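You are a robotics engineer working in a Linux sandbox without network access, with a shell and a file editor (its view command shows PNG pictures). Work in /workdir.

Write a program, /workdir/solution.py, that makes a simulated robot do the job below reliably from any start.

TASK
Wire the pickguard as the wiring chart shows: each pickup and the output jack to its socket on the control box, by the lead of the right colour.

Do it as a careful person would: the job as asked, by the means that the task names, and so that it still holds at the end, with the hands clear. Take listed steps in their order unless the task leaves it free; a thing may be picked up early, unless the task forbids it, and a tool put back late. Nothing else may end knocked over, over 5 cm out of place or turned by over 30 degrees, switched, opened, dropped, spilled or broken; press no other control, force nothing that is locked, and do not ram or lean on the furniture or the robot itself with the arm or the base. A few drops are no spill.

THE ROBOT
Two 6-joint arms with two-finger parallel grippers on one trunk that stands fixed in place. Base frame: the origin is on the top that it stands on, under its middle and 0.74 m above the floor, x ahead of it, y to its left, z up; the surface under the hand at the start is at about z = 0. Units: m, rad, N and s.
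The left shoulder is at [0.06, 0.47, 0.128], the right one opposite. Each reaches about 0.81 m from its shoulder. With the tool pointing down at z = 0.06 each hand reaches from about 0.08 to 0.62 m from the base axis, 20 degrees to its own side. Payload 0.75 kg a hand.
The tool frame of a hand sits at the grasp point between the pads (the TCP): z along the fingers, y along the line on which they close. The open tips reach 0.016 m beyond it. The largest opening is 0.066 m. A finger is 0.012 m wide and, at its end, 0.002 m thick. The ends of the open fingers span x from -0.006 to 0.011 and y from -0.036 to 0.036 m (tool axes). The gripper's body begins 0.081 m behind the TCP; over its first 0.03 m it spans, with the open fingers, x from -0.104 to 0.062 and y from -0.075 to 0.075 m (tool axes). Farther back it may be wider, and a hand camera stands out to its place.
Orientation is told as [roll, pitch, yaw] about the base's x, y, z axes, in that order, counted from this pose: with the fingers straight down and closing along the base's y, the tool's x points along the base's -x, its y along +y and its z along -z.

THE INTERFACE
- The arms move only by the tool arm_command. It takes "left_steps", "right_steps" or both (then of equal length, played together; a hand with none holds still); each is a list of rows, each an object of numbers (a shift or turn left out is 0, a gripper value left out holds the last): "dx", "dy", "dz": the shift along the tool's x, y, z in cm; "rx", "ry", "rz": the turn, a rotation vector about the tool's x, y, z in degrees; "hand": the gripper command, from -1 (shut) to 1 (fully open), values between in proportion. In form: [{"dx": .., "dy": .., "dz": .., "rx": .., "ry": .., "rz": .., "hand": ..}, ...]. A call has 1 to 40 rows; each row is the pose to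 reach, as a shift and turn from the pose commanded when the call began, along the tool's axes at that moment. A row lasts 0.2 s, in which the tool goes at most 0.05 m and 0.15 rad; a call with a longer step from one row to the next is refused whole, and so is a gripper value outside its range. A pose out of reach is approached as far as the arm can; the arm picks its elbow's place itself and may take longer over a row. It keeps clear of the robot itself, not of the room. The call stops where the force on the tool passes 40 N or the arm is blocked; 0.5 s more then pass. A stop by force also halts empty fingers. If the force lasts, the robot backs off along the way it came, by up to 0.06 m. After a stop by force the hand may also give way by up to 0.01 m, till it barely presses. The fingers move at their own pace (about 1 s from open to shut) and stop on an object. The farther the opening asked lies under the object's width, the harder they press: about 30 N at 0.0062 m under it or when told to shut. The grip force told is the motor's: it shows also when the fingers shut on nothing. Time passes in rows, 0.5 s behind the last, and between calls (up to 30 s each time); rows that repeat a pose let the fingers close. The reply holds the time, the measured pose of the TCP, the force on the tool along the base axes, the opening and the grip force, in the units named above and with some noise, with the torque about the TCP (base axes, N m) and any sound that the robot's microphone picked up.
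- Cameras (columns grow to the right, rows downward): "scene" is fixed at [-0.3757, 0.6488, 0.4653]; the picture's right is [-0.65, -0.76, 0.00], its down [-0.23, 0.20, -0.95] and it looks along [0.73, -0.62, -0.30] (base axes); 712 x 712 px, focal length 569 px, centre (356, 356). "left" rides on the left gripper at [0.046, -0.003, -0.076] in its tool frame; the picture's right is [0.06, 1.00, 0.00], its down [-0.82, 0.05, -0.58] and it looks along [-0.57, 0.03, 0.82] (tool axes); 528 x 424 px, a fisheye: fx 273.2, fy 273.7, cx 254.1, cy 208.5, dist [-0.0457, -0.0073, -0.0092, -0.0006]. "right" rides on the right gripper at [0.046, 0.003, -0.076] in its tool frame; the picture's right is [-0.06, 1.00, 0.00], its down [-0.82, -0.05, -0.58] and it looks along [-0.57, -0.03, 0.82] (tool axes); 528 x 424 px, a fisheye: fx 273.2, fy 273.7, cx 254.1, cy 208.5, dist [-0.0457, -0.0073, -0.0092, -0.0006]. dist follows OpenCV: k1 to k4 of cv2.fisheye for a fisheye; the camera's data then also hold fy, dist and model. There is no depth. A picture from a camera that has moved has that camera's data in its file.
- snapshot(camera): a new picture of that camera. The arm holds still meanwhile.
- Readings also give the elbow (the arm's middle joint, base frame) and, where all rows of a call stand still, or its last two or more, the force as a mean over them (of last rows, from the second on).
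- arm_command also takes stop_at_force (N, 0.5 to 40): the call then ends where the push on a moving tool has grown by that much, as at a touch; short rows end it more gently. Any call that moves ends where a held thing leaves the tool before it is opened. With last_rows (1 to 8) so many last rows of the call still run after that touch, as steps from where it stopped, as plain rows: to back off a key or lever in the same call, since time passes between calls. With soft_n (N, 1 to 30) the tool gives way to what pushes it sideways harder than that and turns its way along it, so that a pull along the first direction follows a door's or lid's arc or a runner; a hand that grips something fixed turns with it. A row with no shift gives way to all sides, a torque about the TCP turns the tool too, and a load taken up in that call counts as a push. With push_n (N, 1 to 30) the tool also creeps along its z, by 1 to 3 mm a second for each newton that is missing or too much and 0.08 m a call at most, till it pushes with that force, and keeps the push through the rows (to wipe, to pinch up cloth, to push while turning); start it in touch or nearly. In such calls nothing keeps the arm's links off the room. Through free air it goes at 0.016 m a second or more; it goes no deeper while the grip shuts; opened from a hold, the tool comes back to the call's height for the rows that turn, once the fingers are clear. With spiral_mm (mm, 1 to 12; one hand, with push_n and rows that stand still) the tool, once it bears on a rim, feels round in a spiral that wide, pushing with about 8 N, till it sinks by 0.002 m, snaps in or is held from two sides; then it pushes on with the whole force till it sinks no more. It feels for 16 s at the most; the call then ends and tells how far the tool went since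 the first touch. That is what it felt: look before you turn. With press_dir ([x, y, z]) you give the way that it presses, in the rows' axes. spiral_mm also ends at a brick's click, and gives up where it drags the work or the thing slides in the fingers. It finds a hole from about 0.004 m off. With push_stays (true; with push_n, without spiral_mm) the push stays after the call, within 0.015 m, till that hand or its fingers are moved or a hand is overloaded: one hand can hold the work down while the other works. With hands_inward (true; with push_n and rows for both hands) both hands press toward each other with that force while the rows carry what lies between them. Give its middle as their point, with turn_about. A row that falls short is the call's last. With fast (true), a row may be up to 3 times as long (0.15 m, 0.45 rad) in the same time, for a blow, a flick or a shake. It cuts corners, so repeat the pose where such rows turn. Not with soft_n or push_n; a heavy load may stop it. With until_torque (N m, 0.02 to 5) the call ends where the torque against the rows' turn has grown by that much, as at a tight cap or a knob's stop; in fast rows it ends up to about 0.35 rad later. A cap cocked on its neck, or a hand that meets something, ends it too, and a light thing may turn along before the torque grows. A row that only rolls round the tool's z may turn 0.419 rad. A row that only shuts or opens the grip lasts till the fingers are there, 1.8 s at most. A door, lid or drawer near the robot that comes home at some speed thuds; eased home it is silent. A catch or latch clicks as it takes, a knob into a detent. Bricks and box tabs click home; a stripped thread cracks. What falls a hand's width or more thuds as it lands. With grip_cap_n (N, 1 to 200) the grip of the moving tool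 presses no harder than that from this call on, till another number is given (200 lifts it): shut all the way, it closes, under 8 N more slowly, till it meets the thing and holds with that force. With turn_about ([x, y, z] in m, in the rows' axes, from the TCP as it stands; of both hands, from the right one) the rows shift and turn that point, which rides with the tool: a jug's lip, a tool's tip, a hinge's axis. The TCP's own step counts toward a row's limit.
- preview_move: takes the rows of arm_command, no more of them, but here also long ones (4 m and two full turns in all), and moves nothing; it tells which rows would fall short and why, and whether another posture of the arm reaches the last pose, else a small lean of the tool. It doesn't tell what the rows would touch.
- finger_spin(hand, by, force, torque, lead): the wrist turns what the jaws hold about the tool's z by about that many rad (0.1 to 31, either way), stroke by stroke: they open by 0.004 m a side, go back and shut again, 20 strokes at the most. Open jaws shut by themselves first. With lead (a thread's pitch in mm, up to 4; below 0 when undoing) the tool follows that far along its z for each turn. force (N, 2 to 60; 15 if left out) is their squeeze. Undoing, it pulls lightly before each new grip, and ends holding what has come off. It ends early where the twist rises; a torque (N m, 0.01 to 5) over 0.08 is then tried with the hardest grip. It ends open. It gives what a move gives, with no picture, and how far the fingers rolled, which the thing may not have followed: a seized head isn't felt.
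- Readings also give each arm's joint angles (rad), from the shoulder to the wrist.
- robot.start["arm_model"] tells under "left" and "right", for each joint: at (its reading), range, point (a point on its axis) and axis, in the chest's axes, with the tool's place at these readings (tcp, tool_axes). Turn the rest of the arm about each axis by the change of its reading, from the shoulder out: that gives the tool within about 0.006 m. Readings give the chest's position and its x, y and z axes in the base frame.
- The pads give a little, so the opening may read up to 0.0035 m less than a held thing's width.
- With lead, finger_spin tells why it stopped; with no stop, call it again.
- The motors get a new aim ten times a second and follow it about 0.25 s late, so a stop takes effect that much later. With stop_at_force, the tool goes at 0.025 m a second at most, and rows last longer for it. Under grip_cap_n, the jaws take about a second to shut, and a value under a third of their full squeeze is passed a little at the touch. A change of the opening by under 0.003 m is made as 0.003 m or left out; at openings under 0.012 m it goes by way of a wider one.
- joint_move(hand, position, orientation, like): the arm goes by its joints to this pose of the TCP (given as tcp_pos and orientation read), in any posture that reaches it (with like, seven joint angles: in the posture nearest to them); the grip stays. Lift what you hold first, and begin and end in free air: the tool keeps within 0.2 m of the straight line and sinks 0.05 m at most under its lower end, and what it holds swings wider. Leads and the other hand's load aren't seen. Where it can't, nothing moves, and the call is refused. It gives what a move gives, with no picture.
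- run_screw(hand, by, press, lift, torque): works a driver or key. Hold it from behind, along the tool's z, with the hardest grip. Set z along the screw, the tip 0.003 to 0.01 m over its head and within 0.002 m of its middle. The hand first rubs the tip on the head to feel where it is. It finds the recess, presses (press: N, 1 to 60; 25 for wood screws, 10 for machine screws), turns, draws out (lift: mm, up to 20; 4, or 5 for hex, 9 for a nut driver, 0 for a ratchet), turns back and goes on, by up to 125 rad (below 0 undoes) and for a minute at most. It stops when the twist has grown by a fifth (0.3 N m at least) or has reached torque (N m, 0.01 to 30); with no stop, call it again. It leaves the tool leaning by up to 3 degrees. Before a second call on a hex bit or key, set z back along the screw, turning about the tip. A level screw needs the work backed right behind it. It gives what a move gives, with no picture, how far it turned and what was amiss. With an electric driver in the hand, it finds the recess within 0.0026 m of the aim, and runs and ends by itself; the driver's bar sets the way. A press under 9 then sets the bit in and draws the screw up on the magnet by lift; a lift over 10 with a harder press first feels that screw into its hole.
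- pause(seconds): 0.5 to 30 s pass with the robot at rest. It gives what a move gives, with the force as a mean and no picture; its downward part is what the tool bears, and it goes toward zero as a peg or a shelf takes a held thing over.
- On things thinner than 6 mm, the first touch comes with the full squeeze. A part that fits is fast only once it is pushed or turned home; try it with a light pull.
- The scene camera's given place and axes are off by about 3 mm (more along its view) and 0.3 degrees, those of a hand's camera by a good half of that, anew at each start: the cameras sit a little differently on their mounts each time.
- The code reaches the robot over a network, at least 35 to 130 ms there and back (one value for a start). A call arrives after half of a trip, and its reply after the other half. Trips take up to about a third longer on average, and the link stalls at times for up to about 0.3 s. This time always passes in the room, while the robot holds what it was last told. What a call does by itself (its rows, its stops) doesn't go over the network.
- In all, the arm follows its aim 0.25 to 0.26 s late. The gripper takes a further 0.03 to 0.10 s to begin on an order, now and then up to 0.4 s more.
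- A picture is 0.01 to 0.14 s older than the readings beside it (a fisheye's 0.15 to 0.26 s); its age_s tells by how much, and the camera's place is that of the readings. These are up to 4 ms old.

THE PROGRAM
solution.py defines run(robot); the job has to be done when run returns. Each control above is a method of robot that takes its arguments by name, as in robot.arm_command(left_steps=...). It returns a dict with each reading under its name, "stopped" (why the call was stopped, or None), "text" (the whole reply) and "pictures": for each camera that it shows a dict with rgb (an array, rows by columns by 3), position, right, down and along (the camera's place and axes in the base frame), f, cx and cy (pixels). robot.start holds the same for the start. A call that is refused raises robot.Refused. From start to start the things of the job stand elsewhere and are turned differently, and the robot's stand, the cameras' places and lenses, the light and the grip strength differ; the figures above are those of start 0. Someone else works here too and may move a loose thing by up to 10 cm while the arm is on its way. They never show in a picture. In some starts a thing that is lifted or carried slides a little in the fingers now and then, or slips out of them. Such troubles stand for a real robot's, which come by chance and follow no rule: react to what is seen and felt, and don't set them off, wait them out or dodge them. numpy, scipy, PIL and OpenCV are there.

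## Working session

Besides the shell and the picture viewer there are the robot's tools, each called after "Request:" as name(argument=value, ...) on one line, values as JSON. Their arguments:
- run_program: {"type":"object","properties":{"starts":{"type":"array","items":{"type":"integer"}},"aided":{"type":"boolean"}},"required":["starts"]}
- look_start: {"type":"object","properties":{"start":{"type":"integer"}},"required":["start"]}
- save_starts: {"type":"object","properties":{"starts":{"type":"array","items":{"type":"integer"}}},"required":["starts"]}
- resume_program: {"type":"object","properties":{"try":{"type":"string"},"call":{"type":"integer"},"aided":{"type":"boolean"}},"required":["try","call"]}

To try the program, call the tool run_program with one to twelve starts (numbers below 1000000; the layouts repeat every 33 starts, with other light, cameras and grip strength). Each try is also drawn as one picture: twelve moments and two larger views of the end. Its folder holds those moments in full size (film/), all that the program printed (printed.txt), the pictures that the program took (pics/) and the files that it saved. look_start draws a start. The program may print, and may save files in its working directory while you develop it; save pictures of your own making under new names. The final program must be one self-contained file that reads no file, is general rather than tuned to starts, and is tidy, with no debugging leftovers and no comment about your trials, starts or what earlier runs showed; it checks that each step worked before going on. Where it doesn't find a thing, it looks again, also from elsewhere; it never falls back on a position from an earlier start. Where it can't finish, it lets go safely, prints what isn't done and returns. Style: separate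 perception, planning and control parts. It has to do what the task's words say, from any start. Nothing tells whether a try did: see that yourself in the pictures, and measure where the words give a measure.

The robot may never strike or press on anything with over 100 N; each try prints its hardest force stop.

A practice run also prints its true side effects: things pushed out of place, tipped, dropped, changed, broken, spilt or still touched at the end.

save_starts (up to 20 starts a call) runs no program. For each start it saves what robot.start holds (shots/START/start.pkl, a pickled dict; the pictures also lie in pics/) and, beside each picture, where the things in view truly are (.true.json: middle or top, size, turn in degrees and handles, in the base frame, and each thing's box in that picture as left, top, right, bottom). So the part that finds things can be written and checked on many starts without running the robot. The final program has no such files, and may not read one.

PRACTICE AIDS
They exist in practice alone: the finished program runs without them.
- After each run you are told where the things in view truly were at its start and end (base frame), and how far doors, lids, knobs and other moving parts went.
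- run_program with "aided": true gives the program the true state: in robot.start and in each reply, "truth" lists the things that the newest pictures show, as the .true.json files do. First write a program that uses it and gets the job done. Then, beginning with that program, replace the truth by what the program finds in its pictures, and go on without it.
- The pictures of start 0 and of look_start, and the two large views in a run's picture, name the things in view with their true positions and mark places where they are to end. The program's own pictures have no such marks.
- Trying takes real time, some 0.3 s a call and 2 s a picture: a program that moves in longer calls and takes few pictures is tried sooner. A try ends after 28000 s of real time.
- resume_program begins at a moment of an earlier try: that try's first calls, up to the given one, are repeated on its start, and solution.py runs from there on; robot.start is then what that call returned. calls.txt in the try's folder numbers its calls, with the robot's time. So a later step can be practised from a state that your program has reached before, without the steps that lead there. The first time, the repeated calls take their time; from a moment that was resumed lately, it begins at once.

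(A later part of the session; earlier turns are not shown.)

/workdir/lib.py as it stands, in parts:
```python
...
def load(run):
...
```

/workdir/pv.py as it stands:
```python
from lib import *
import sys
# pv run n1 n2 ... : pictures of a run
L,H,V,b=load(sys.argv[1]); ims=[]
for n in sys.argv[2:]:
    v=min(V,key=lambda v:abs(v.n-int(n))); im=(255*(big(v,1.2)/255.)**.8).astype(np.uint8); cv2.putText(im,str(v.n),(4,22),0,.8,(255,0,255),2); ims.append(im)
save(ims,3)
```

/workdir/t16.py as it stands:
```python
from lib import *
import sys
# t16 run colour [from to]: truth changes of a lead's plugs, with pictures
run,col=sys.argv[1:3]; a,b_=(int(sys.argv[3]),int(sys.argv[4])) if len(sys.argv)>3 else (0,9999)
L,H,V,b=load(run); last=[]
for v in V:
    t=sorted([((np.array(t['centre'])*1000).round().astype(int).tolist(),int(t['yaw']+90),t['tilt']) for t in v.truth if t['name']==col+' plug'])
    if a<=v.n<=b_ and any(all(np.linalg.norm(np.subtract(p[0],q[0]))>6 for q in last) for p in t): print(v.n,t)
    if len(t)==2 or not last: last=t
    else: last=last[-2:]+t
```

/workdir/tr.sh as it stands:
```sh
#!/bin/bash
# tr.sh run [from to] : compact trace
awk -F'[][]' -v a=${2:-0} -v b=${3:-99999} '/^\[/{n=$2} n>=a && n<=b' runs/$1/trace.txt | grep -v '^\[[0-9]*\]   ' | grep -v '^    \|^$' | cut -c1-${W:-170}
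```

```bash
cd /workdir && sed -n 255,280p src/c_plan.py; cat src/d_arm.py; sed -n 1,135p src/e_task.py
```

```text
class Line:
    """The line along which a held plug goes into a socket, aimed so far left of and above the hole."""

    def __init__(self, board, socket, held, aim=(0, 0)):
        self.axes, self.axis = board.axes, board.axes[:, 0]
        self.hole = board.socket(socket) + self.axes[:, 1:] @ aim
        self.tip = held.at(PIN_TIP)
        self.angles = np.array([0.0, -held.pitch, board.pose[2]])

    def pose(self, depth, above=0.0):
        """The hand's pose with the pin's tip that deep, and that far above the line."""
        return self.hole + depth * self.axis + above * UP - hand_axes(self.angles) @ self.tip, self.angles

    def tip_of(self, arm):
        """How deep the pin's tip is, and how far left of and above the line."""
        return (arm.position + hand_axes(arm.angles) @ self.tip - self.hole) @ self.axes

    def stray(self, arm):
        return np.linalg.norm(self.tip_of(arm)[1:])

    def centre_on(self, arm):
        """Shift the line sideways to where the pin is."""
        self.hole = self.hole + self.axes[:, 1:] @ self.tip_of(arm)[1:]


# ============================================================================
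# Control: one arm
# ============================================================================

FULL_OPENING = 0.066
DEAD_BAND = np.array([3.0, 0.0, 7.0, 3.0, 4.0, 3.0]) * 1e-3    # joint lag that friction holds, rad
SHOULDER_BAND = 0.032                                           # the same for the shoulder, per m of reach
STIFFNESS = np.array([75.0, 260.0, 220.0, 55.0, 100.0, 6.3])     # N m per rad of joint lag
JOINT_TOLERANCE = np.array([0.7, 0.7, 0.9, 1.2, 1.2, 2.4]) * 1e-3
JOINT_MARGIN = 0.07
TOUCH_FORCE = 8.5       # more than the joints' friction shows as the hand sinks


class Unreachable(Exception):
    """The arm can't get to a pose."""


class Arm:
    """One arm, moved in true poses: joint offsets and joint friction are made up for."""

    def __init__(self, robot, hand):
        self.robot, self.hand, self.side, self.chain = robot, hand, hand.side, hand.chain
        self.read(robot.start)
        self.aim = self.q.copy()

    def read(self, reply):
        self.reply = reply
        self.width = reply[self.side + "_gripper_width"]
        q = np.array(reply[self.side + "_joint angles"])[MOVING_JOINTS]
        position, _, jac = self.chain.forward(q)
        gain = jac[:3].T @ np.linalg.inv(jac[:3] @ jac[:3].T + 0.02 * np.eye(3))
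        self.q = q + gain @ (reply[self.side + "_tcp_pos"] - position)

    def look(self):
        self.read(self.robot.pause(seconds=0.5))
        return View(self.hand, self.robot.snapshot(camera=self.side)["pictures"][self.side], self.q, self.width)

    @property
    def position(self):
        return self.chain.forward(self.q + self.hand.offset)[0]

    @property
    def angles(self):
        """True roll, pitch and yaw; the yaw counts whole turns of the wrist."""
        angles = Rotation.from_matrix(self.chain.forward(self.q + self.hand.offset)[1] @ TOOL_DOWN).as_euler("xyz")
        wound = np.sign(self.chain.axes[0, 2]) * (self.q[0] - self.q[5])
        angles[2] = wound + wrap(angles[2] - wound)
        return angles

    def joints_for(self, position, angles, seed):
        q = self.chain.inverse(position, tool_axes(angles), seed + self.hand.offset)
        if q is None:
            raise Unreachable
        q = q - self.hand.offset
        low, high = self.chain.limits.T
        low, high = np.minimum(low + JOINT_MARGIN, self.q - 0.02), np.maximum(high - JOINT_MARGIN, self.q + 0.02)
        if np.any((q < low) | (q > high)):
            raise Unreachable
        return q

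    def path(self, stations, step=0.035, swing=0.13):
        """Joint angles along straight lines through (position, angles) stations."""
        position, angles, q, path = self.position, self.angles, self.q, []
        for to_position, to_angles in stations:
            shift, rotation = np.subtract(to_position, position), np.subtract(to_angles, angles)
            count = int(np.ceil(max(np.linalg.norm(shift) / step, np.linalg.norm(rotation) / swing, 0.01)))
            for part in np.arange(1, count + 1) / count:
                q = self.joints_for(position + part * shift, angles + part * rotation, q)
                path.append(q)
            position, angles = np.array(to_position, float), np.array(to_angles, float)
        return path

    def can_follow(self, stations):
        """Whether the stations are in reach and clear of the robot's own body."""
        try:
            path = self.path(stations, 0.05, 0.3)
        except Unreachable:
            return False
        path = path[::-1][::1 + len(path) // 40][::-1]
        return "fall short" not in self.robot.preview_move(**{self.side + "_steps": self.rows(path)})["text"]

    def route(self, position, angles, *then, height=TRAVEL_HEIGHT):
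        """Stations that lead over the things on the bench to a pose, from which further ones can follow; or None."""
        here, position, now = self.position, np.array(position, float), self.angles
        rise = [lifted(self.hand, here, now, height)] if here[2] < height - 0.01 else []
        over = [lifted(self.hand, position, angles, height)] if position[2] < height - 0.01 else []
        direction = bearing(self.hand, (here + position) / 2)[0]
        open_air = np.r_[self.chain.points[0, :2], height + 0.03] + 0.34 * heading(direction)
        for detour in ([], [(open_air, now), (open_air, angles)]):
            stations = rise + detour + over + [(position, angles)]
            if self.can_follow(stations + list(then)):
                return stations
        return None

    def go(self, position, angles, opening=None, tolerance=0.015, height=TRAVEL_HEIGHT):
        stations = self.route(position, angles, height=height)
        if stations is None:
            raise Unreachable
        self.move(*stations, opening=opening, tolerance=tolerance)

    def move(self, *stations, opening=None, step=0.035, tolerance=0.004):
        self.play(self.path(stations, step), opening)
        position, angles = stations[-1]
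        for _ in range(4):
            if (np.linalg.norm(self.position - position) < tolerance
                    and np.linalg.norm(self.angles - angles) < 0.01 + 8 * tolerance):
                return
            if self.reply["stopped"] or np.linalg.norm(self.position - position) > 0.03:
                #D note('move fell short', self.position - position, self.reply['text'].split('\n')[-2:])
                raise Unreachable
            self.play([self.joints_for(position, angles, self.q)])

    def draw_back(self):
        """Draw the hand back along its fingers."""
        position = self.position + 0.045 * hand_axes(self.angles)[:, 2]
        self.move(lifted(self.hand, position, self.angles, position[2]), tolerance=0.012)

    def park(self):
        """Go out of the way with open fingers; by the joints where no straight way is free."""
        position, angles = np.array(PARKED[self.side]), np.zeros(3)
        try:
            self.go(position, angles, opening=FULL_OPENING)
        except Unreachable:
            self.draw_back()
            self.play([self.joints_for(position, angles, self.chain.rest)], FULL_OPENING)

    def touch_down(self, position, angles, deepest):
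        """Lower the hand along its fingers to a pose, and at most so far beyond it, till the tips meet something."""
        up = hand_axes(angles)[:, 2]
        self.move((position + 0.022 * up, angles), tolerance=0.003)
        step = 0.0015 if bearing(self.hand, position)[1] > 0.36 else 0.001
        for height in (0.016, 0.012, 0.009, 0.006, *np.arange(0.004, -deepest - 1e-4, -step)):
            self.play([self.joints_for(position + height * up, angles, self.q)])
            lag = (self.position - position) @ up - height
            #D note('  down', round(height * 1000, 1), (self.position - position) @ hand_axes(angles) * 1000, self.reply[self.side + '_force'])
            if self.reply["stopped"] or self.reply[self.side + "_force"] @ up > TOUCH_FORCE or lag > 0.003:
                self.relax()
                return

    def play(self, path, opening=None):
        """Follow a joint path in free air, with each joint's aim ahead by its dead band."""
        q, lead, aims = self.q.copy(), self.aim - self.q, []
        for target in path:
            moves = np.abs(target - q) > JOINT_TOLERANCE
            lead = np.where(moves, np.sign(target - q) * self.band(target), lead)
            q = np.where(moves, target, q)
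            aims.append(q + lead)
        before = path[-2] if len(path) > 1 else self.q
        self.send(aims, opening)
        # A joint that has just moved rests at the edge of its dead band, which tells where its aim is.
        band = self.band(self.q)
        lead = np.clip(self.aim - self.q, -band, band)
        self.aim = self.q + np.where((self.q - before) * np.sign(lead) > 0.002, np.sign(lead) * band, lead)

    def band(self, q):
        return DEAD_BAND + np.eye(6)[1] * SHOULDER_BAND * bearing(self.hand, self.chain.forward(q)[0])[1]

    def press(self, position, angles, lead, force, point):
        """Aim at a pose, and beyond it by the joint lag that makes the hand push with a force at a point.

        Gives whether the arm keeps that up. An overloaded arm may drop its aim without a stop being told.
        """
        q = self.joints_for(position, angles, self.q)
        jac = self.chain.forward(q + self.hand.offset)[2]
        self.send([q + lead + jac.T @ np.r_[force, np.cross(point - position, force)] / STIFFNESS])
        asked = STIFFNESS[0] * (self.aim[0] - self.q[0])
        borne = -jac[:, 0] @ np.r_[self.reply[self.side + "_force"], self.reply[self.side + "_ft_torque"]]
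        #D note('  torque %.2f %.2f' % (asked, borne))
        if abs(asked) > 2 and borne / asked < 0.4:
            #D note('DROPPED AIM', asked, borne)
            self.aim = self.q.copy()
            return False
        return not self.reply["stopped"]

    def relax(self):
        self.send([self.q])

    def grip(self, opening):
        self.send([self.aim], opening)
        if self.reply["stopped"]:
            self.send([self.aim], opening)

    def rows(self, aims):
        position, axes, _ = self.chain.forward(self.aim)
        rows = []
        for aim in aims:
            to_position, to_axes, _ = self.chain.forward(aim)
            values = np.r_[axes.T @ (to_position - position) * 100, np.degrees(rotvec(axes.T @ to_axes))]
            rows.append(dict(zip(("dx", "dy", "dz", "rx", "ry", "rz"), map(float, values))))
        return rows

    def send(self, aims, opening=None):
        """Play joint aims as rows of arm_command, with more put between them where a step would be too long."""
        spaced = [self.aim]
        for aim in aims:
            last = spaced[-1]
            (a, a_axes, _), (b, b_axes, _) = self.chain.forward(last), self.chain.forward(aim)
            count = 1 + int(max(np.linalg.norm(b - a) / 0.046, np.linalg.norm(rotvec(a_axes.T @ b_axes)) / 0.143))
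            spaced += [last + (aim - last) * k / count for k in range(1, count + 1)]
        for first in range(1, len(spaced), 18):
            rows = self.rows(spaced[first:first + 18])
            if opening is not None:
                rows = [dict(row, hand=float(np.clip(2 * opening / FULL_OPENING - 1, -1, 1))) for row in rows]
            self.read(self.robot.arm_command(**{self.side + "_steps": rows}))
            self.aim = spaced[first + len(rows) - 1].copy()
            #D if self.reply['stopped'] or 'out of reach' in self.reply['text']: note('STOP', self.reply['text'].split('\n')[-1][:150])
            if self.reply["stopped"] or "out of reach" in self.reply["text"]:
                self.aim = self.q.copy()
                return


# ============================================================================
# Control: the job
# ============================================================================

# What the gripper reads on a plug's body, on a body with a cord beside it, and on a cord.
ON_BODY, ON_BODY_AND_CORD, ON_CORD = (0.0075, 0.0105), (0.0075, 0.0135), (0.0001, 0.004)
PIN_LENGTH = PIN_TIP - BODY_HALF
HOME_GAP = 0.002
HOLE_REACH = 0.0023     # how far off its middle a hole still takes the pin
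RELEASE_OPENING = 0.02
ATTEMPTS, ROUNDS = 10, 3
# Tries at a socket: whether the plug is taken to be tilted in the fingers, and the aim left of and above the hole.
AIMS = [(True, (0, 0)), (False, (0, 0)), (True, (0, -0.0017)), (True, (0, 0.0017)), (False, (0.0015, 0)),
        (False, (-0.0015, 0))]


def within(value, span):
    return span[0] < value < span[1]


class Job:
    def __init__(self, robot):
        self.robot = robot
        self.hands = {side: Hand(robot.start, side) for side in ("right", "left")}
        self.arms = {side: Arm(robot, hand) for side, hand in self.hands.items()}
        self.survey = Survey(list(self.hands.values()), (*BOARD_SEARCH[0][:2], 0.0))
        self.board = self.survey.board
        self.filled = set()     # sockets that have a plug in them
        self.seen = {colour: [] for colour in COLOURS}
        self.tried = []         # grasps
        self.misses = 0         # grasps in a row that got no plug
        self.parked = set()

    # ---- arms

    def use(self, side):
        """An arm, with the other one out of its way."""
        for other in self.arms:
            if other != side:
                self.park(other)
        self.parked.discard(side)
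        return self.arms[side]

    def park(self, side):
        if side not in self.parked:
            self.arms[side].park()
            self.parked.add(side)

    def view_from(self, side, position, angles):
        """A view from a hand pose; None if the arm can't get there."""
        arm = self.use(side)
        try:
            arm.go(position, np.array(angles, float), opening=FULL_OPENING)
        except Unreachable:
            return None
        return arm.look()

    # ---- finding things

    def locate_board(self):
        """Find the board and learn the hands' errors from it; gives whether that worked."""
        for position in BOARD_SEARCH:
            view = self.view_from("right", position, (0, 0, 0))
            if view is not None and self.survey.add(view):
                break
        else:
            return False
        for side, poses in SURVEY_POSES.items():
            for position, angles in poses:
                view = self.view_from(side, self.board.to_base(position), np.add(angles, UP * self.board.pose[2]))
                if view is not None:
                    self.survey.add(view)
            counts = self.survey.refine()
            #D note('survey', side, np.array(counts), self.board.pose * 1000, self.hands[side].errors * 1000)
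        #D keep(self)
        views = [view for view, _ in self.survey.views]
        for colour in COLOURS:
            self.seen[colour] = distinct([plug for view in views for plug in self.find(find_plugs, view, colour)
                                          if plug.score > 0.75])
        return sum(count > 60 and view.hand.side == "right" for count, view in zip(counts, views)) >= 5

    def sighting(self, view, colour):
        return Sighting(view, colour, self.board, [plug_in_socket(self.board, socket) for socket in self.filled])

    def find(self, finder, view, colour):
        """The loose plugs or the cords of a colour that a view shows on this part of the bench."""
        return [thing for thing in finder(self.sighting(view, colour), self.board)
                if within(thing.centre[0], (0.05, 0.65)) and within(self.board.to_local(thing.centre)[1], (-0.43, 0.5))
                and not is_plugged_in(thing, self.board, WIRING[colour])]

    def last_seen(self, colour):
        return self.seen[colour][0].centre if self.seen[colour] else self.board.socket(WIRING[colour][0]) - [0.15, 0, 0]

    def search(self, colour):
        """The loose plugs of a lead, looked for first where they were seen last."""
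        wanted, plugs = sum(socket not in self.filled for socket in WIRING[colour]), []
        for lookout in lookouts_near(self.last_seen(colour)):
            view = self.view_from(*lookout)
            if view is not None:
                plugs = distinct(plugs + self.find(find_plugs, view, colour))
            clear = [plug for plug in plugs if plug.score > 0.75]
            if len(clear) >= wanted and self.misses % 4 != 3:
                break
        self.seen[colour] = (clear if len(clear) >= wanted else plugs)[:wanted + 2]
        #D note('search', colour, [show(p) for p in plugs[:3]])
        return self.seen[colour]

    def view_over(self, grasp, sideways):
        """A close view of a grasp's place, from above or from one side; None if the arm can't get there."""
        angles = (0, grasp.lean, grasp.angles[2])
        for part in (1.0, 0.5):
            position = grasp.plug.centre + hand_axes(angles) @ [0.02 * part, sideways * part, 0.085]
            view = self.view_from(grasp.side, position, angles)
            if view is not None:
                return view
        return None

    def inspect(self, grasp, colour):
        """Look at a grasp's plug closely from the sides and from above; gives it and the last sighting, or None."""
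        views = [self.view_over(grasp, sideways) for sideways in (0.045, -0.045, 0.0)]
        sightings = [self.sighting(view, colour) for view in views if view is not None]
        if not sightings:
            return None
        starts = [plug for plug in find_plugs(sightings[-1], self.board)
                  if np.linalg.norm(plug.centre - grasp.plug.centre) < 0.025]
        plug = max((fit_plug(sightings, start) for start in starts[:1] + [grasp.plug]), key=lambda plug: plug.score)
        #D note('inspect', len(sightings), show(plug), truth(colour, plug))
        if plug.score < 0.6 or abs(wrap(plug.yaw - grasp.plug.yaw)) > 0.6:
            return None
        return settled(plug, self.board), sightings[-1]

    def gap_at(self, socket, colour):
        """Look at a socket: how far its plug is from home, or None if it has none."""
```

```bash
cd /workdir && python3 pv.py 025_start29 150 185 230 326 334 364
```

```text
(no output)
```

View /workdir/v/m.png

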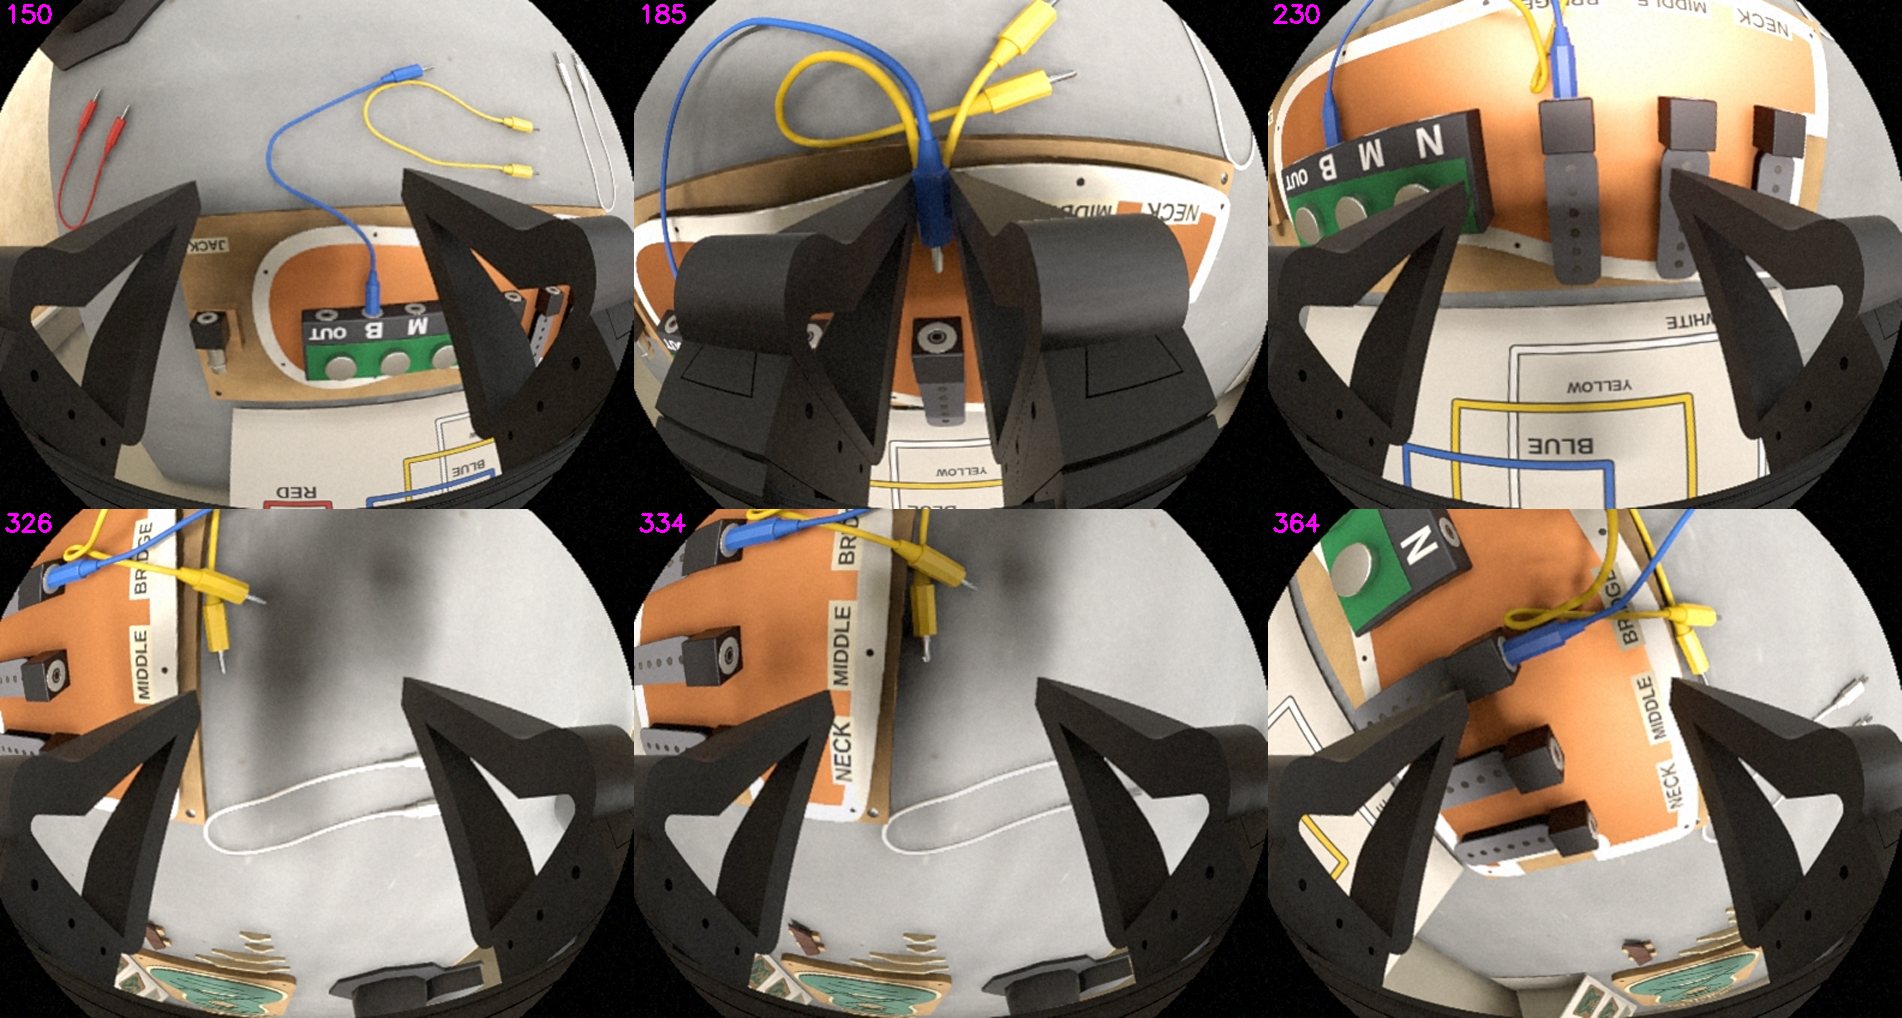

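```bash
cd /workdir && cat src/b_plug.py; sed -n 1,75p src/b_board.py; cat lib.py
```

```text
# ============================================================================
# Perception: plugs and leads
# ============================================================================

COLOURS = ("white", "yellow", "blue", "red")
PLUG_RADIUS = 0.005
CORD_RADIUS = 0.0016
BODY_HALF = 0.012       # a plug's place is the middle of its body
BOOT_MIDDLE = -0.0175
PIN_TIP = 0.0255
BOARD_TOP = 0.010
BOARD_LOW, BOARD_HIGH = np.array([-0.074, -0.224]), np.array([0.117, 0.232])
GUARD_OUTLINE = np.vstack([(BAND_INNER + BAND_WIDTH * BAND_INTO)[BAND_INNER[:, 1] < 0.1861][:105, :2],
                           [(0.075, -0.11), (0.075, 0.0), (0.105, 0.14), (0.105, 0.21), (-0.06, 0.216)]])


class Plug:
    """A plug's place and the direction of its pin."""

    def __init__(self, centre, yaw, pitch, score=0.0):
        self.centre, self.yaw, self.pitch, self.score = np.array(centre, float), yaw, pitch, score

    @property
    def axis(self):
        return axis_of(self.yaw, self.pitch)

    def at(self, along):
        return self.centre + np.multiply.outer(along, self.axis)


def axis_of(yaw, pitch):
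    """Direction for a yaw and a pitch; a positive pitch points down."""
    return np.stack([np.cos(yaw) * np.cos(pitch), np.sin(yaw) * np.cos(pitch), -np.sin(pitch) + 0 * yaw], -1)


def ground_height(board, points):
    """Height of what lies under the points: table, board, pickguard or block."""
    local = board.to_local(np.reshape(points, (-1, 3)))
    height = BOARD_TOP * np.all((local[:, :2] > BOARD_LOW) & (local[:, :2] < BOARD_HIGH), axis=1)
    outline = GUARD_OUTLINE.astype(np.float32)
    for i in np.flatnonzero(height):
        if cv2.pointPolygonTest(outline, (float(local[i, 0]), float(local[i, 1])), False) >= 0:
            height[i] = GUARD_TOP
    over = np.all((local[:, None, :2] > BLOCKS[:, :2, 0]) & (local[:, None, :2] < BLOCKS[:, :2, 1]), axis=2)
    return np.maximum(height, (over * BLOCKS[:, 2, 1]).max(1)).reshape(np.shape(points)[:-1])


def ramp(values, low, high):
    return np.clip((values - low) / (high - low), 0, 1)


def colour_maps(view):
    """For each lead's colour, how much each pixel looks like it, from 0 to 1."""
    logs = np.log(cv2.GaussianBlur(view.rgb, (0, 0), 0.6) + 8)
    warm, pale = logs[..., 0] - logs[..., 1], logs[..., 1] - logs[..., 2]
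    grey = (np.abs(warm) < 0.15) & (np.abs(pale) < 0.2) & (logs[..., 1] > 4.2) & (view.free > 0)
    if grey.sum() > 500:
        warm, pale = warm - np.median(warm[grey]), pale - np.median(pale[grey])
    dimmest = view.rgb.min(-1)
    usual = cv2.medianBlur(dimmest.astype(np.uint8), 61).astype(np.float32)
    lit = ramp(view.rgb.max(-1), 20, 40)
    return {"blue": lit * ramp(-warm - pale, 0.2, 0.6),
            "red": lit * ramp(warm - pale, 0.15, 0.55) * ramp(warm, 0.2, 0.5),
            "yellow": lit * ramp(pale - 2 * warm, 0.12, 0.34) * ramp(warm, -0.25, -0.1) * ramp(pale, 0.15, 0.3),
            "white": (ramp(np.log((dimmest + 8) / (usual + 8)), 0.05, 0.19)
                      * ramp(-np.hypot(warm, pale), -0.22, -0.12) * ramp(dimmest, 70, 100))}


def board_whites(view, board):
    """Mask of the board's own white parts: border, labels and sockets."""
    mask, camera = np.zeros(view.free.shape, np.uint8), view.camera
    inner, into = BAND_INNER, BAND_INTO
    for a, b in zip(inner - 0.002 * into, inner + (BAND_WIDTH + 0.002) * into):
        ends = camera.project(board.to_base([a, b]))
        thickness = 1 + int(0.003 * view.hand.focal[0] / np.linalg.norm(board.to_base(a) - camera.position))
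        cv2.line(mask, *ends.round().astype(int).tolist(), 1, thickness)
    for low, high, z in (((-0.058, 0.037), (-0.042, 0.218), GUARD_TOP), ((-0.062, -0.212), (-0.040, -0.172), BOARD_TOP),
                         ((-0.004, -0.125), (0.11, 0.222), GUARD_TOP), ((0.0, -0.21), (0.07, 0.18), 0.05)):
        corners = np.array([(*low, z), (low[0], high[1], z), (*high, z), (high[0], low[1], z), (*low, z)])
        cv2.fillPoly(mask, [camera.project(board.to_base(subdivided(corners, 0.01))).round().astype(np.int32)], 1)
    return mask > 0


class Sighting:
    """What one view shows of the loose plugs of one colour."""

    def __init__(self, view, colour, board=None, seated=()):
        self.camera, self.maps = view.camera, colour_maps(view)
        known = view.free > 0
        if board is not None:
            whites = board_whites(view, board)
            self.maps["white"] *= ~whites
            known &= ~whites | (colour != "white")
        covered = np.zeros(known.shape, np.uint8)
        for plug in seated:
            thickness = int(0.013 * view.hand.focal[0] / np.linalg.norm(plug.centre - self.camera.position)) + 2
            cv2.line(covered, *self.camera.project(plug.at(np.array([-0.018, 0.012]))).round().astype(int).tolist(),
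                     1, thickness)
        self.known = (known & (covered == 0)).astype(np.float32)
        self.signal = ((self.maps[colour] - 0.5) * self.known).astype(np.float32)

    def scores(self, centres, axes, margin):
        """How well the outlines of plugs at these places fit: 1 at best, 0 where nothing is seen."""
        along, across, towards, weight = outline_probes(margin).T
        sight = unit(centres - self.camera.position)
        side = unit(np.cross(axes, sight))
        rim = np.cross(side, axes) * -np.sign((axes * sight).sum(-1, keepdims=True))
        points = (centres[:, None] + along[:, None] * axes[:, None] + across[:, None] * side[:, None]
                  + towards[:, None] * rim[:, None])
        return sample(self.signal, self.camera.project(points)) @ weight * 2 / np.abs(weight).sum()

    def clutter(self, points):
        """The share of the points at which some lead shows."""
        return sample(np.max(list(self.maps.values()), 0).astype(np.float32), self.camera.project(points)).mean()


def outline_probes(margin):
    """Points just inside (weight above 0) and just outside a plug's outline: along, across, towards the eye, weight."""
    probes = []
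    sides = [(s, 0.0051, 1) for s in np.linspace(-0.009, 0.009, 7)]
    sides += [(-0.0145, 0.0037, 1.5), (-0.017, 0.0033, 1.5), (-0.0195, 0.0028, 1.5)]
    for along, radius, weight in sides:
        for side in (-1, 1):
            probes += [(along, side * (radius - margin), 0, weight), (along, side * (radius + margin), 0, -weight)]
    for angle in np.radians([40, 55, 125, 140]):
        for sign in (-1, 1):
            probes.append((BODY_HALF - 1.2 * sign * margin, 0.0049 * np.cos(angle), 0.0049 * np.sin(angle), 2 * sign))
    probes += [(-0.024, 0, 0, 1.5), (-0.027, 0, 0, 1.5), (0.021, 0, 0, -1.5), (0.031, 0, 0, -1.5)]
    return np.array(probes)


def best_of(score, start, spread, rounds=10, count=250):
    """The parameters near start with the highest score, by ever narrower random search."""
    chance = np.random.default_rng(0)
    mean, shape = np.array(start, float), np.diag(np.square(spread))
    for _ in range(rounds):
        tries = chance.multivariate_normal(mean, shape, count, method="eigh")
        elite = tries[np.argsort(-score(tries))[:count // 8]]
        mean, shape = elite.mean(0), 0.75 * np.cov(elite.T) + 0.25 * shape
    return mean, score(mean[None])[0]


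def find_plugs(sighting, board):
    """The plugs that one view shows, taken to lie level on what is under them; the clearest first."""
    camera = sighting.camera
    thickness = cv2.distanceTransform((sighting.signal > 0).astype(np.uint8), cv2.DIST_L2, 5)
    rows, columns = np.nonzero((thickness >= 1.9) & (thickness == cv2.dilate(thickness, np.ones((9, 9)))))
    yaws, found, tried = np.radians(np.arange(0, 360, 12)), [], []
    for i in np.argsort(-thickness[rows, columns])[:120]:
        ray = camera.rays([columns[i], rows[i]])
        if ray[2] > -0.35:
            continue
        for level in (GUARD_TOP, BOARD_TOP, 0.0):
            seed = camera.position + ray * (level + PLUG_RADIUS - camera.position[2]) / ray[2]
            if ground_height(board, seed) >= level:
                break
        size = thickness[rows[i], columns[i]] * np.linalg.norm(seed - camera.position) / camera.hand.focal[0]
        behind = board.to_local(seed)[0] > 0.1 and BOARD_LOW[1] < board.to_local(seed)[1] < BOARD_HIGH[1]
        if behind or not 0.0028 < size < 0.009 or any(np.linalg.norm(seed - other) < 0.006 for other in tried):
            continue
        tried.append(seed)
        axes = np.repeat(axis_of(yaws, 0.0), 7, 0)
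        centres = seed + axes * np.tile(np.linspace(-0.009, 0.009, 7), len(yaws))[:, None]
        scores = sighting.scores(centres, axes, 0.0018)
        if scores.max() > 0.4:
            best = scores.argmax()
            x, score = best_of(lambda x: sighting.scores(np.c_[x[:, :2], np.full(len(x), seed[2])],
                                                         axis_of(x[:, 2], 0.0), 0.0013),
                               np.r_[centres[best, :2], yaws[best // 7]], [0.002, 0.002, 0.1], 5, 80)
            found.append(Plug(np.r_[x[:2], seed[2]], x[2], 0.0, score))
    return distinct([plug for plug in found if plug.score > 0.5])


def distinct(plugs):
    """The plugs without repeats, the clearest first."""
    kept = []
    for plug in sorted(plugs, key=lambda plug: -plug.score):
        if all(np.linalg.norm((plug.centre - other.centre)[:2]) > 0.012 for other in kept):
            kept.append(plug)
    return kept


def fit_plug(sightings, guess):
    """The plug near guess that fits several views; its score is that of the worst of them."""
    def scores(x, margin):
        return np.array([sighting.scores(x[:, :3], axis_of(x[:, 3], x[:, 4]), margin) for sighting in sightings])

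    x = np.r_[guess.centre, guess.yaw, guess.pitch]
    free = np.array([1, 1, len(sightings) > 1, 1, len(sightings) > 1])
    for margin, spread in ((0.0018, [0.003, 0.003, 0.004, 0.1, 0.15]), (0.0007, [0.001, 0.001, 0.0015, 0.03, 0.06])):
        x, _ = best_of(lambda x: scores(x, margin).mean(0), x, free * spread)
    #D if 'SPY' in globals(): note('  views', scores(x[None], 0.0013).ravel())
    return Plug(x[:3], x[3], x[4], (scores(x[None], 0.0013).min() + scores(x[None], 0.0013).mean()) / 2)


def settled(plug, board):
    """The plug laid exactly level on what is under it, if that is how it seems to lie; else the plug as it is."""
    rear, front = ground_height(board, plug.at(np.array([-BODY_HALF, BODY_HALF])))
    tilted = abs(plug.pitch) > (0.12 if plug.score > 0.85 else 0.35)
    if rear != front or tilted or not -0.003 < plug.centre[2] - PLUG_RADIUS - rear < 0.0042:
        return plug
    return Plug(np.r_[plug.centre[:2], rear + PLUG_RADIUS], plug.yaw, 0.0, plug.score)


def find_cords(sighting, board):
    """Straight stretches of a lead's cord that lie on the bare table, each given as a plug lying there."""
    camera = sighting.camera
    thickness = cv2.distanceTransform((sighting.signal > 0).astype(np.uint8), cv2.DIST_L2, 5)
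    rows, columns = np.nonzero((thickness > 0) & (thickness == cv2.dilate(thickness, np.ones((3, 3)))))
    rays = camera.rays(np.c_[columns, rows])
    rays = rays[rays[:, 2] < -0.55]
    seeds = camera.position + rays * (CORD_RADIUS - camera.position[2]) / rays[:, 2:]
    yaws = np.radians(np.arange(0, 180, 7.5))
    along = axis_of(yaws, 0.0)[:, None] * np.linspace(-0.012, 0.012, 9)[:, None]
    across = np.cross(UP, axis_of(yaws, 0.0))[:, None] * 0.0055
    found = []
    for seed in seeds[ground_height(board, seeds) == 0]:
        on, left, right = (sample(sighting.signal, camera.project(seed + along + side * across)).mean(1)
                           for side in (0, 1, -1))
        scores = on - np.maximum(left, right)
        found.append(Plug(np.r_[seed[:2], PLUG_RADIUS], yaws[scores.argmax()], 0.0, scores.max()))
    return distinct([cord for cord in found if cord.score > 0.7])


def plug_in_socket(board, socket):
    return Plug(board.socket(socket) - BODY_HALF * board.axes[:, 0], board.pose[2], 0.0)


def measure_gap(view, colour, board, socket):
    """How clearly a view shows a plug of the colour in a socket (up to 1), and how far that plug is from home."""
    sighting, home = Sighting(view, colour), plug_in_socket(board, socket)

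    def scores(x, margin):
        centres = home.centre + np.c_[-x[:, 0], x[:, 1], 0 * x[:, 0]] @ board.axes.T
        return sighting.scores(centres, axis_of(home.yaw + x[:, 2], 0.0), margin)

    gaps = np.arange(-0.002, 0.012, 0.0005)
    start = gaps[scores(np.c_[gaps, 0 * gaps, 0 * gaps], 0.0013).argmax()]
    x, _ = best_of(lambda x: scores(x, 0.0008), [start, 0, 0], [0.001, 0.0006, 0.02], 6, 120)
    #D note('gap', socket, x * 1000, scores(x[None], 0.0013))
    return scores(x[None], 0.0013)[0] * (abs(x[1]) < 0.003 and x[0] < 0.0085), x[0]


def is_plugged_in(plug, board, sockets):
    """Whether a plug that was taken to lie on the pickguard is rather in one of the sockets."""
    x, y, _ = board.to_local(plug.centre)
    return (-0.021 < x < 0 and abs(wrap(plug.yaw - board.pose[2])) < 0.3
            and any(abs(y - SOCKETS[socket]) < 0.012 for socket in sockets))


# ============================================================================
# Perception: the pickguard, and the hands' errors against it
# ============================================================================

# Board frame: origin on the table under the face of socket N, x into the sockets, y to the left.
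GUARD_TOP = 0.026
SOCKET_HEIGHT = 0.0385
RING_RADIUS = 0.008
SOCKETS = {"NECK": 0.1664, "MIDDLE": 0.1132, "BRIDGE": 0.060,
           "N": 0.0, "M": -0.034, "B": -0.068, "OUT": -0.102, "JACK": -0.1933}
BAND_WIDTH = 0.013
# The inner edge of the pickguard's white border in mm, in pieces that have the border on their right.
BAND_PIECES = [
    [(-51.1, 186.0), (-54.9, 140.6), (-55.9, 110.4), (-55.5, 85.3), (-52.7, 55.3), (-49.3, 32.6), (-46.3, 10.0),
     (-45.1, -12.5), (-46.1, -35.1), (-48.2, -57.8), (-49.7, -77.8), (-49.7, -97.9), (-46.5, -115.5),
     (-38.7, -130.5), (-27.4, -139.6), (-12.6, -144.6), (5.0, -146.3), (20.0, -145.2), (35.7, -141.5),
     (50.1, -134.9), (59.4, -127.6)],
    [(-4.0, 203.3), (-22.6, 203.5), (-44.0, 203.0)],
    [(62.0, 183.5), (18.0, 183.5)],
    [(69.1, 32.4), (74.1, 45.0), (84.9, 77.6), (87.5, 90.3), (91.8, 130.5), (92.7, 148.1), (93.6, 186.0)]]
LABELLED = (0.032, 0.189)       # span of y in which labels lie over the border's inner edge
# What stands on the pickguard and beside it: x, y and z from and to.
BLOCKS = np.array([
    [(0.0, 0.089), (0.153, 0.179), (0.026, 0.051)], [(0.0, 0.089), (0.100, 0.126), (0.026, 0.051)],
    [(0.0, 0.089), (0.047, 0.073), (0.026, 0.051)], [(0.0, 0.073), (-0.120, 0.019), (0.026, 0.051)],
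    [(0.028, 0.068), (-0.115, 0.014), (0.051, 0.064)], [(-0.004, 0.05), (-0.209, -0.178), (0.010, 0.051)]])


class Board:
    """Where the board with the pickguard lies."""

    def __init__(self, pose):
        self.pose = np.array(pose, float)

    @property
    def axes(self):
        return turn(UP * self.pose[2])

    def to_base(self, points):
        return np.asarray(points) @ self.axes.T + np.r_[self.pose[:2], 0]

    def to_local(self, points):
        return (points - np.r_[self.pose[:2], 0]) @ self.axes

    def socket(self, name):
        return self.to_base([0.0, SOCKETS[name], SOCKET_HEIGHT])


def band_stations():
    """Points on the border's inner edge, and the directions from them into the border."""
    points, normals = [], []
    for piece in BAND_PIECES:
        piece = np.c_[np.array(piece) / 1000, np.full(len(piece), GUARD_TOP)]
        length = np.r_[0, np.cumsum(np.linalg.norm(np.diff(piece, axis=0), axis=1))]
        curve, stations = CubicSpline(length, piece), np.arange(0, length[-1], 0.004)
        points.append(curve(stations))
        normals.append(np.cross(unit(curve(stations, 1)), UP))
    return np.vstack(points), np.vstack(normals)


def white_edges():
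    """Points where the board turns white, each with the direction into the white and that along the edge."""
    inner, into = band_stations()
    along = np.cross(UP, into)
    plain = (inner[:, 0] > -0.046) | (inner[:, 1] < LABELLED[0]) | (inner[:, 1] > LABELLED[1])
    edges = [(inner[plain], into[plain], along[plain]), (inner + BAND_WIDTH * into - 0.0007 * UP, -into, along)]
    angle = np.arange(16) * np.pi / 8
    radial = np.c_[0 * angle, np.cos(angle), np.sin(angle)]
    for y in SOCKETS.values():
        edges.append(([-0.0002, y, SOCKET_HEIGHT] + RING_RADIUS * radial, -radial, np.cross([1, 0, 0], radial)))
    return [np.vstack(column) for column in zip(*edges)]


import pickle,glob,sys,time,os
for f in ("a_geom","b_view","b_board","b_plug","b_qheld","c_plan"):
    if os.path.exists(f'/workdir/src/{f}.py'): exec(open(f'/workdir/src/{f}.py').read())
np.set_printoptions(precision=2,suppress=True,linewidth=200)
def dots(im,pts,col,k=2,r=1.1):
    for p in np.reshape(pts,(-1,2)): cv2.circle(im,tuple((((p+.5)*k-.5)*16).clip(-9e4,9e4).astype(int).tolist()),int(16*r),col,-1,cv2.LINE_AA,4)
def big(v,k=2): return cv2.resize(v.rgb,None,fx=k,fy=k,interpolation=cv2.INTER_CUBIC).clip(0,255).astype(np.uint8)
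def save(ims,cols=2,name='v/m.png'):
    h=max(i.shape[0] for i in ims); w=max(i.shape[1] for i in ims); ims=[np.pad(i,((0,h-i.shape[0]),(0,w-i.shape[1]),(0,0))) for i in ims]
    ims+=[0*ims[0]]*(-len(ims)%cols); cv2.imwrite('/workdir/'+name,np.vstack([np.hstack(ims[i:i+cols]) for i in range(0,len(ims),cols)])[...,::-1])
def load(run):
    L=pickle.load(open(f'/workdir/runs/{run}/log.pkl','rb')); S=L[0][2]; H={k:Hand(S,k) for k in ('right','left')}; last=S; V=[]
    for i,(n,k,r) in enumerate(L):
        if 'right_tcp_pos' in r: last=r
        if n=='snapshot' and k['camera'] in H:
            s=k['camera']; v=View(H[s],r['pictures'][s],np.array(last[s+'_joint angles'])[MOVING_JOINTS],last[s+'_gripper_width']); v.n=i; v.truth=r.get('truth'); v.width=last[s+'_gripper_width']; V.append(v)
    b=None
    if os.path.exists(f'/workdir/runs/{run}/cal.pkl'):
        p,e=pickle.load(open(f'/workdir/runs/{run}/cal.pkl','rb')); b=Board(p)
        for k in H: H[k].errors=e[k]
    return L,H,V,b
```

```bash
cd /workdir && grep -v 'torque\|  down\|  views' runs/025_start29/trace.txt | awk -F'[][]' '/^\[/{n=$2} n>=3860 && n<=3965' | cut -c1-175; W=150 ./tr.sh 025_start29 3965 4200 | grep gap
```

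```text
[3862] down [ 0.25 -0.27 -9.16] [0.6, 2.6, 0.0]
[3863] shut 0.009 (0.2 0.0 -10.2 y0 p0.0 s0.00)
[3871] held white NECK 0.009 (0.2 0.0 -10.2 y0 p0.0 s0.00) (-2.3 0.7 -10.6 y0 p0.0 s0.82) hand [348.24   1.72  49.67] TRUE [343.   0.  40.] y0 t89 aim (0, 0)
[3879] glide [-1.88 -0.06  0.85] aim (0, 0) pitch -0.02
[3880]   push 0.0 [0. 0.] [-0.3  -0.61 -1.03] [-10.9, -15.4, -2.0] 0.009 
[3881]   push 0.0 [0. 0.] [ 0.75 -0.17 -1.3 ] [-11.5, -16.2, -1.1] 0.009 
[3882]   push 0.0 [0. 0.] [ 0.85 -0.16 -1.18] [-11.4, -15.7, -1.3] 0.009 
[3883]   push 2.0 [0. 0.] [ 1.53 -0.56 -1.01] [-13.9, -17.7, -0.6] 0.009 
[3884]   push 4.0 [0. 0.] [ 3.29 -0.36 -1.45] [2.7, 9.7, 5.3] 0.009 
[3885]   push 4.0 [0. 0.] [ 3.59 -0.3  -1.48] [-10.5, -9.3, 1.1] 0.009 
[3886]   push 6.0 [0. 0.] [ 4.52 -0.21 -1.74] [-17.9, -16.2, -2.2] 0.009 
[3887]   push 6.0 [0. 0.] [ 7.06 -0.25 -1.48] [-17.5, -15.7, -2.8] 0.009 
[3888]   push 6.0 [0. 0.] [7.81 0.15 0.05] [-18.7, -17.7, -0.5] 0.009 
[3889]   push 6.0 [0. 0.] [8.05 0.17 0.02] [-11.8, -7.1, 4.7] 0.009 
[3890]   push 8.0 [0. 0.] [ 8.23  0.47 -0.01] [-13.7, -7.5, 4.4] 0.009 
[3891]   push 10.0 [0. 0.] [ 8.35  0.3  -0.28] [-16.8, -8.0, 4.1] 0.009 
[3892]   push 12.0 [0. 0.] [ 8.5   0.34 -0.55] [-9.5, 5.5, 8.2] 0.009 
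[3893]   push 14.0 [0. 0.] [ 8.65  0.49 -0.62] [-7.8, 10.8, 10.1] 0.009 
[3894]   push 16.0 [-1.23  1.56] [ 8.75  0.69 -0.62] [-20.4, -2.4, 3.3] 0.009 
[3895] STOP stopped in row 1 (right hand): the arm was blocked; the commanded pose is now the measured one
[3895]   push 18.0 [-2.95  3.12] [ 9.7  -0.6  -0.56] [-4.1, -7.4, -0.9] 0.009 
[3895] pushed True [ 9.7  -0.6  -0.56] NO CLICK 18.0
[3902] gap NECK [ 6.14  0.18 44.29] [0.97]
[3909] regrip True 0.0055 [ 6.73  0.67 -0.48]
[3910]   push 4.0 [0. 0.] [6.71 0.28 0.12] [-17.2, -18.3, 0.6] 0.0053 
[3911]   push 6.0 [0. 0.] [6.74 0.33 0.07] [-9.6, -5.6, 1.5] 0.0053 
[3912]   push 8.0 [0. 0.] [6.8  0.51 0.26] [-22.1, -17.8, -0.1] 0.0053 
[3913]   push 10.0 [0. 0.] [6.77 0.57 0.28] [-19.4, -12.6, 0.2] 0.0053 
[3914]   push 12.0 [0. 0.] [6.81 0.83 0.34] [-21.1, -11.5, -0.8] 0.0053 
[3915]   push 14.0 [0. 0.] [6.74 0.83 0.26] [-16.0, -1.5, 2.5] 0.0053 
[3916]   push 16.0 [-2.07 -0.64] [ 6.83  1.05 -0.89] [-21.8, -4.7, 2.2] 0.0053 
[3917] STOP stopped in row 1 (right hand): the arm was blocked; the commanded pose is now the measured one
[3917]   push 18.0 [-4.68  1.59] [ 7.03 -0.56 -1.11] [-1.3, -2.4, 1.5] 0.0053 
[3917] pushed [ 7.03 -0.56 -1.11] NO CLICK 18.0
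[3924] gap NECK [ 5.9   0.6  52.79] [0.95]
[3930] regrip False 0.0092 [ 8.57 -0.8   2.  ]
[3931]   push 4.0 [0. 0.] [8.6  0.25 0.14] [-13.4, -11.8, 3.4] 0.0092 
[3932]   push 6.0 [0. 0.] [8.62 0.3  0.15] [-15.7, -13.2, 2.7] 0.0092 
[3933]   push 8.0 [0. 0.] [8.63 0.42 0.11] [-15.1, -10.3, 2.7] 0.0092 
[3934]   push 10.0 [0. 0.] [8.62 0.51 0.21] [-14.0, -2.0, 4.8] 0.0092 
[3935]   push 12.0 [0. 0.] [8.73 0.68 0.31] [-27.2, -20.5, 0.7] 0.0092 
[3936]   push 14.0 [0. 0.] [ 8.98  0.74 -0.29] [-6.9, 10.3, 8.6] 0.0092 
[3937]   push 16.0 [-1.84  0.72] [ 9.15  1.11 -0.17] [-28.9, -14.2, 1.7] 0.009 
[3938] STOP stopped in row 1 (right hand): the arm was blocked; the commanded pose is now the measured one
[3938]   push 18.0 [-4.61  1.15] [10.   -0.54 -0.24] [-8.1, -12.4, -2.0] 0.009 
[3938] pushed [10.   -0.54 -0.24] NO CLICK 18.0
[3945] gap NECK [ 6.41  0.06 37.65] [0.96]
[3955] regrip True 0.0057 [ 7.17  0.15 -1.52]
[3956]   push 4.0 [0. 0.] [7.26 0.53 0.16] [-17.3, -19.2, 0.9] 0.0057 
[3957]   push 6.0 [0. 0.] [7.3  0.85 0.33] [-18.0, -17.9, 1.2] 0.0057 
[3958]   push 8.0 [0. 0.] [7.33 1.28 0.26] [-22.6, -18.5, 0.1] 0.0057 
[3959]   push 10.0 [0. 0.] [ 7.18  1.55 -0.01] [-17.7, -8.3, 4.7] 0.0057 
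[3960]   push 12.0 [0. 0.] [ 7.19  1.81 -0.13] [-27.6, -21.3, -0.3] 0.0057 
[3961]   push 14.0 [0. 0.] [ 7.41  2.15 -0.17] [-19.1, -7.2, 4.3] 0.0057 
[3962]   push 16.0 [-5.38  0.42] [ 7.56  2.32 -0.55] [-13.6, 11.2, 5.8] 0.0057 
[3963] STOP stopped in row 1 (right hand): the arm was blocked; the commanded pose is now the measured one
[3963]   push 18.0 [-6.   1.8] [ 7.5   1.06 -0.88] [-1.0, -1.5, 1.1] 0.0057 
[3963] pushed [ 7.5   1.06 -0.88] NO CLICK 18.0
[3970] gap NECK [ 7.12 -0.06 50.64] [0.98]
[3995] gap NECK [ 6.14  0.27 41.44] [0.98]
[4017] gap NECK [ 5.   0.5 14.2] [0.97]
[4040] gap NECK [-0.54  0.77 37.73] [0.96]
[4044] gap B [-0.49 -0.05 -6.33] [1.]
[4048] gap BRIDGE [-0.77  0.03  6.9 ] [1.]
[4052] gap M [13.61 -0.28 38.2 ] [0.06]
[4056] gap M [-2.23 -0.48 -9.9 ] [0.]
[4061] gap M [ 1.9  -2.17 -0.81] [0.03]
[4065] gap M [-0.47 -0.4  -8.22] [0.]
[4073] gap MIDDLE [ 10.52   0.07 -29.54] [0.04]
[4077] gap MIDDLE [-2.91 -0.28  7.  ] [0.]
[4082] gap MIDDLE [  1.44  -2.39 -13.65] [0.02]
[4088] gap MIDDLE [-2.91 -0.28  7.  ] [0.]
[4094] gap OUT [ -0.86   0.03 -12.42] [1.]
[4098] gap JACK [ -0.57  -0.42 -13.88] [1.]
[4102] gap N [-0.84  0.33 -9.48] [0.79]
[4106] gap NECK [-0.79  0.87 24.17] [0.94]
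```

```bash
cd /workdir && W=170 ./tr.sh 025_start24 600 760; python3 t16.py 025_start24 white; python3 - <<'E'
import pickle
L=pickle.load(open('runs/025_start24/log.pkl','rb'))
print([(i,k['camera'][0]) for i,(n,k,r) in enumerate(L) if n=='snapshot' and 590<i<780])
E
```

```text
[603] gap JACK [ -0.54  -0.36 -10.52] [1.]
[609] search white ['(384.6 193.1 5.0 y192 p0.0 s0.98)', '(376.8 235.0 5.0 y191 p0.0 s0.95)']
[622] inspect 3 (377.7 234.8 8.2 y190 p-5.6 s0.97) TRUE [366. 235.   5.] y191 t90
[622] grasp left True 0 [0.   0.   0.18] 0.0 0.022 cost 1.39 blocked 0.00
[633] down [  0.49  -0.15 -11.77] [-0.2, -0.3, 1.7]
[634] shut 0.009 (0.5 0.0 -10.2 y0 p0.1 s0.00)
[648] laid [230.41 -33.24  17.67] [ 0.01  0.   -2.63] 0.009
[669] search white ['(219.7 -24.1 5.0 y54 p0.0 s0.95)', '(345.6 151.5 5.0 y79 p0.0 s0.93)', '(318.5 16.4 5.0 y17 p0.0 s0.55)']
[682] inspect 3 (219.5 -22.5 5.1 y56 p0.9 s0.80) TRUE [214. -21.   6.] y55 t89
[682] grasp right False 0 [0.   0.   0.98] 0.0 0.022 cost -0.86 blocked 0.00
[696] down [-0.55 -0.09 -9.4 ] [3.6, 7.9, 3.8]
[697] shut 0.0091 (-0.6 0.0 -10.2 y0 p0.2 s0.00)
[704] held white N 0.009 (-0.6 0.0 -10.2 y0 p0.2 s0.00) (-0.6 -1.1 -10.2 y0 p0.2 s0.82) hand [ 349.52 -168.65   47.15] TRUE [ 347. -168.   38.] y1 t90 aim (0, 0)
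[712] glide [-1.45  0.43  0.31] aim (0, 0) pitch -0.00
[724] pushed True [13.22  0.17 -0.33] snap 12.0
[731] gap N [ -1.08   0.46 -11.96] [0.91]
[737] search white ['(321.6 90.5 5.0 y93 p0.0 s0.96)']
[750] inspect 3 (321.3 90.4 6.8 y94 p-2.3 s0.94) TRUE [314.  95.   5.] y-84 t90
[750] grasp left False 0 [0.   0.   1.63] 0.0 0.022 cost 1.36 blocked 0.00
6 [([366, 235, 5], 191, 90), ([374, 194, 5], 191, 90)]
657 [([214, -21, 6], 55, 89), ([337, 154, 5], 260, 90)]
704 [([319, 96, 5], -88, 90), ([347, -168, 38], 1, 90)]
731 [([314, 95, 5], -84, 90), ([394, -166, 38], 0, 90)]
781 [([228, 2, 6], 89, 90), ([394, -166, 39], 0, 90)]
844 [([346, -3, 40], 184, 90), ([394, -166, 39], 0, 90)]
889 [([393, 0, 39], 196, 90), ([394, -166, 39], 0, 90)]
[(603, 'r'), (609, 'l'), (614, 'l'), (618, 'l'), (622, 'l'), (657, 'r'), (661, 'r'), (665, 'r'), (669, 'r'), (674, 'r'), (678, 'r'), (682, 'r'), (704, 'r'), (731, 'r'), (737, 'l'), (742, 'l'), (746, 'l'), (750, 'l')]
```

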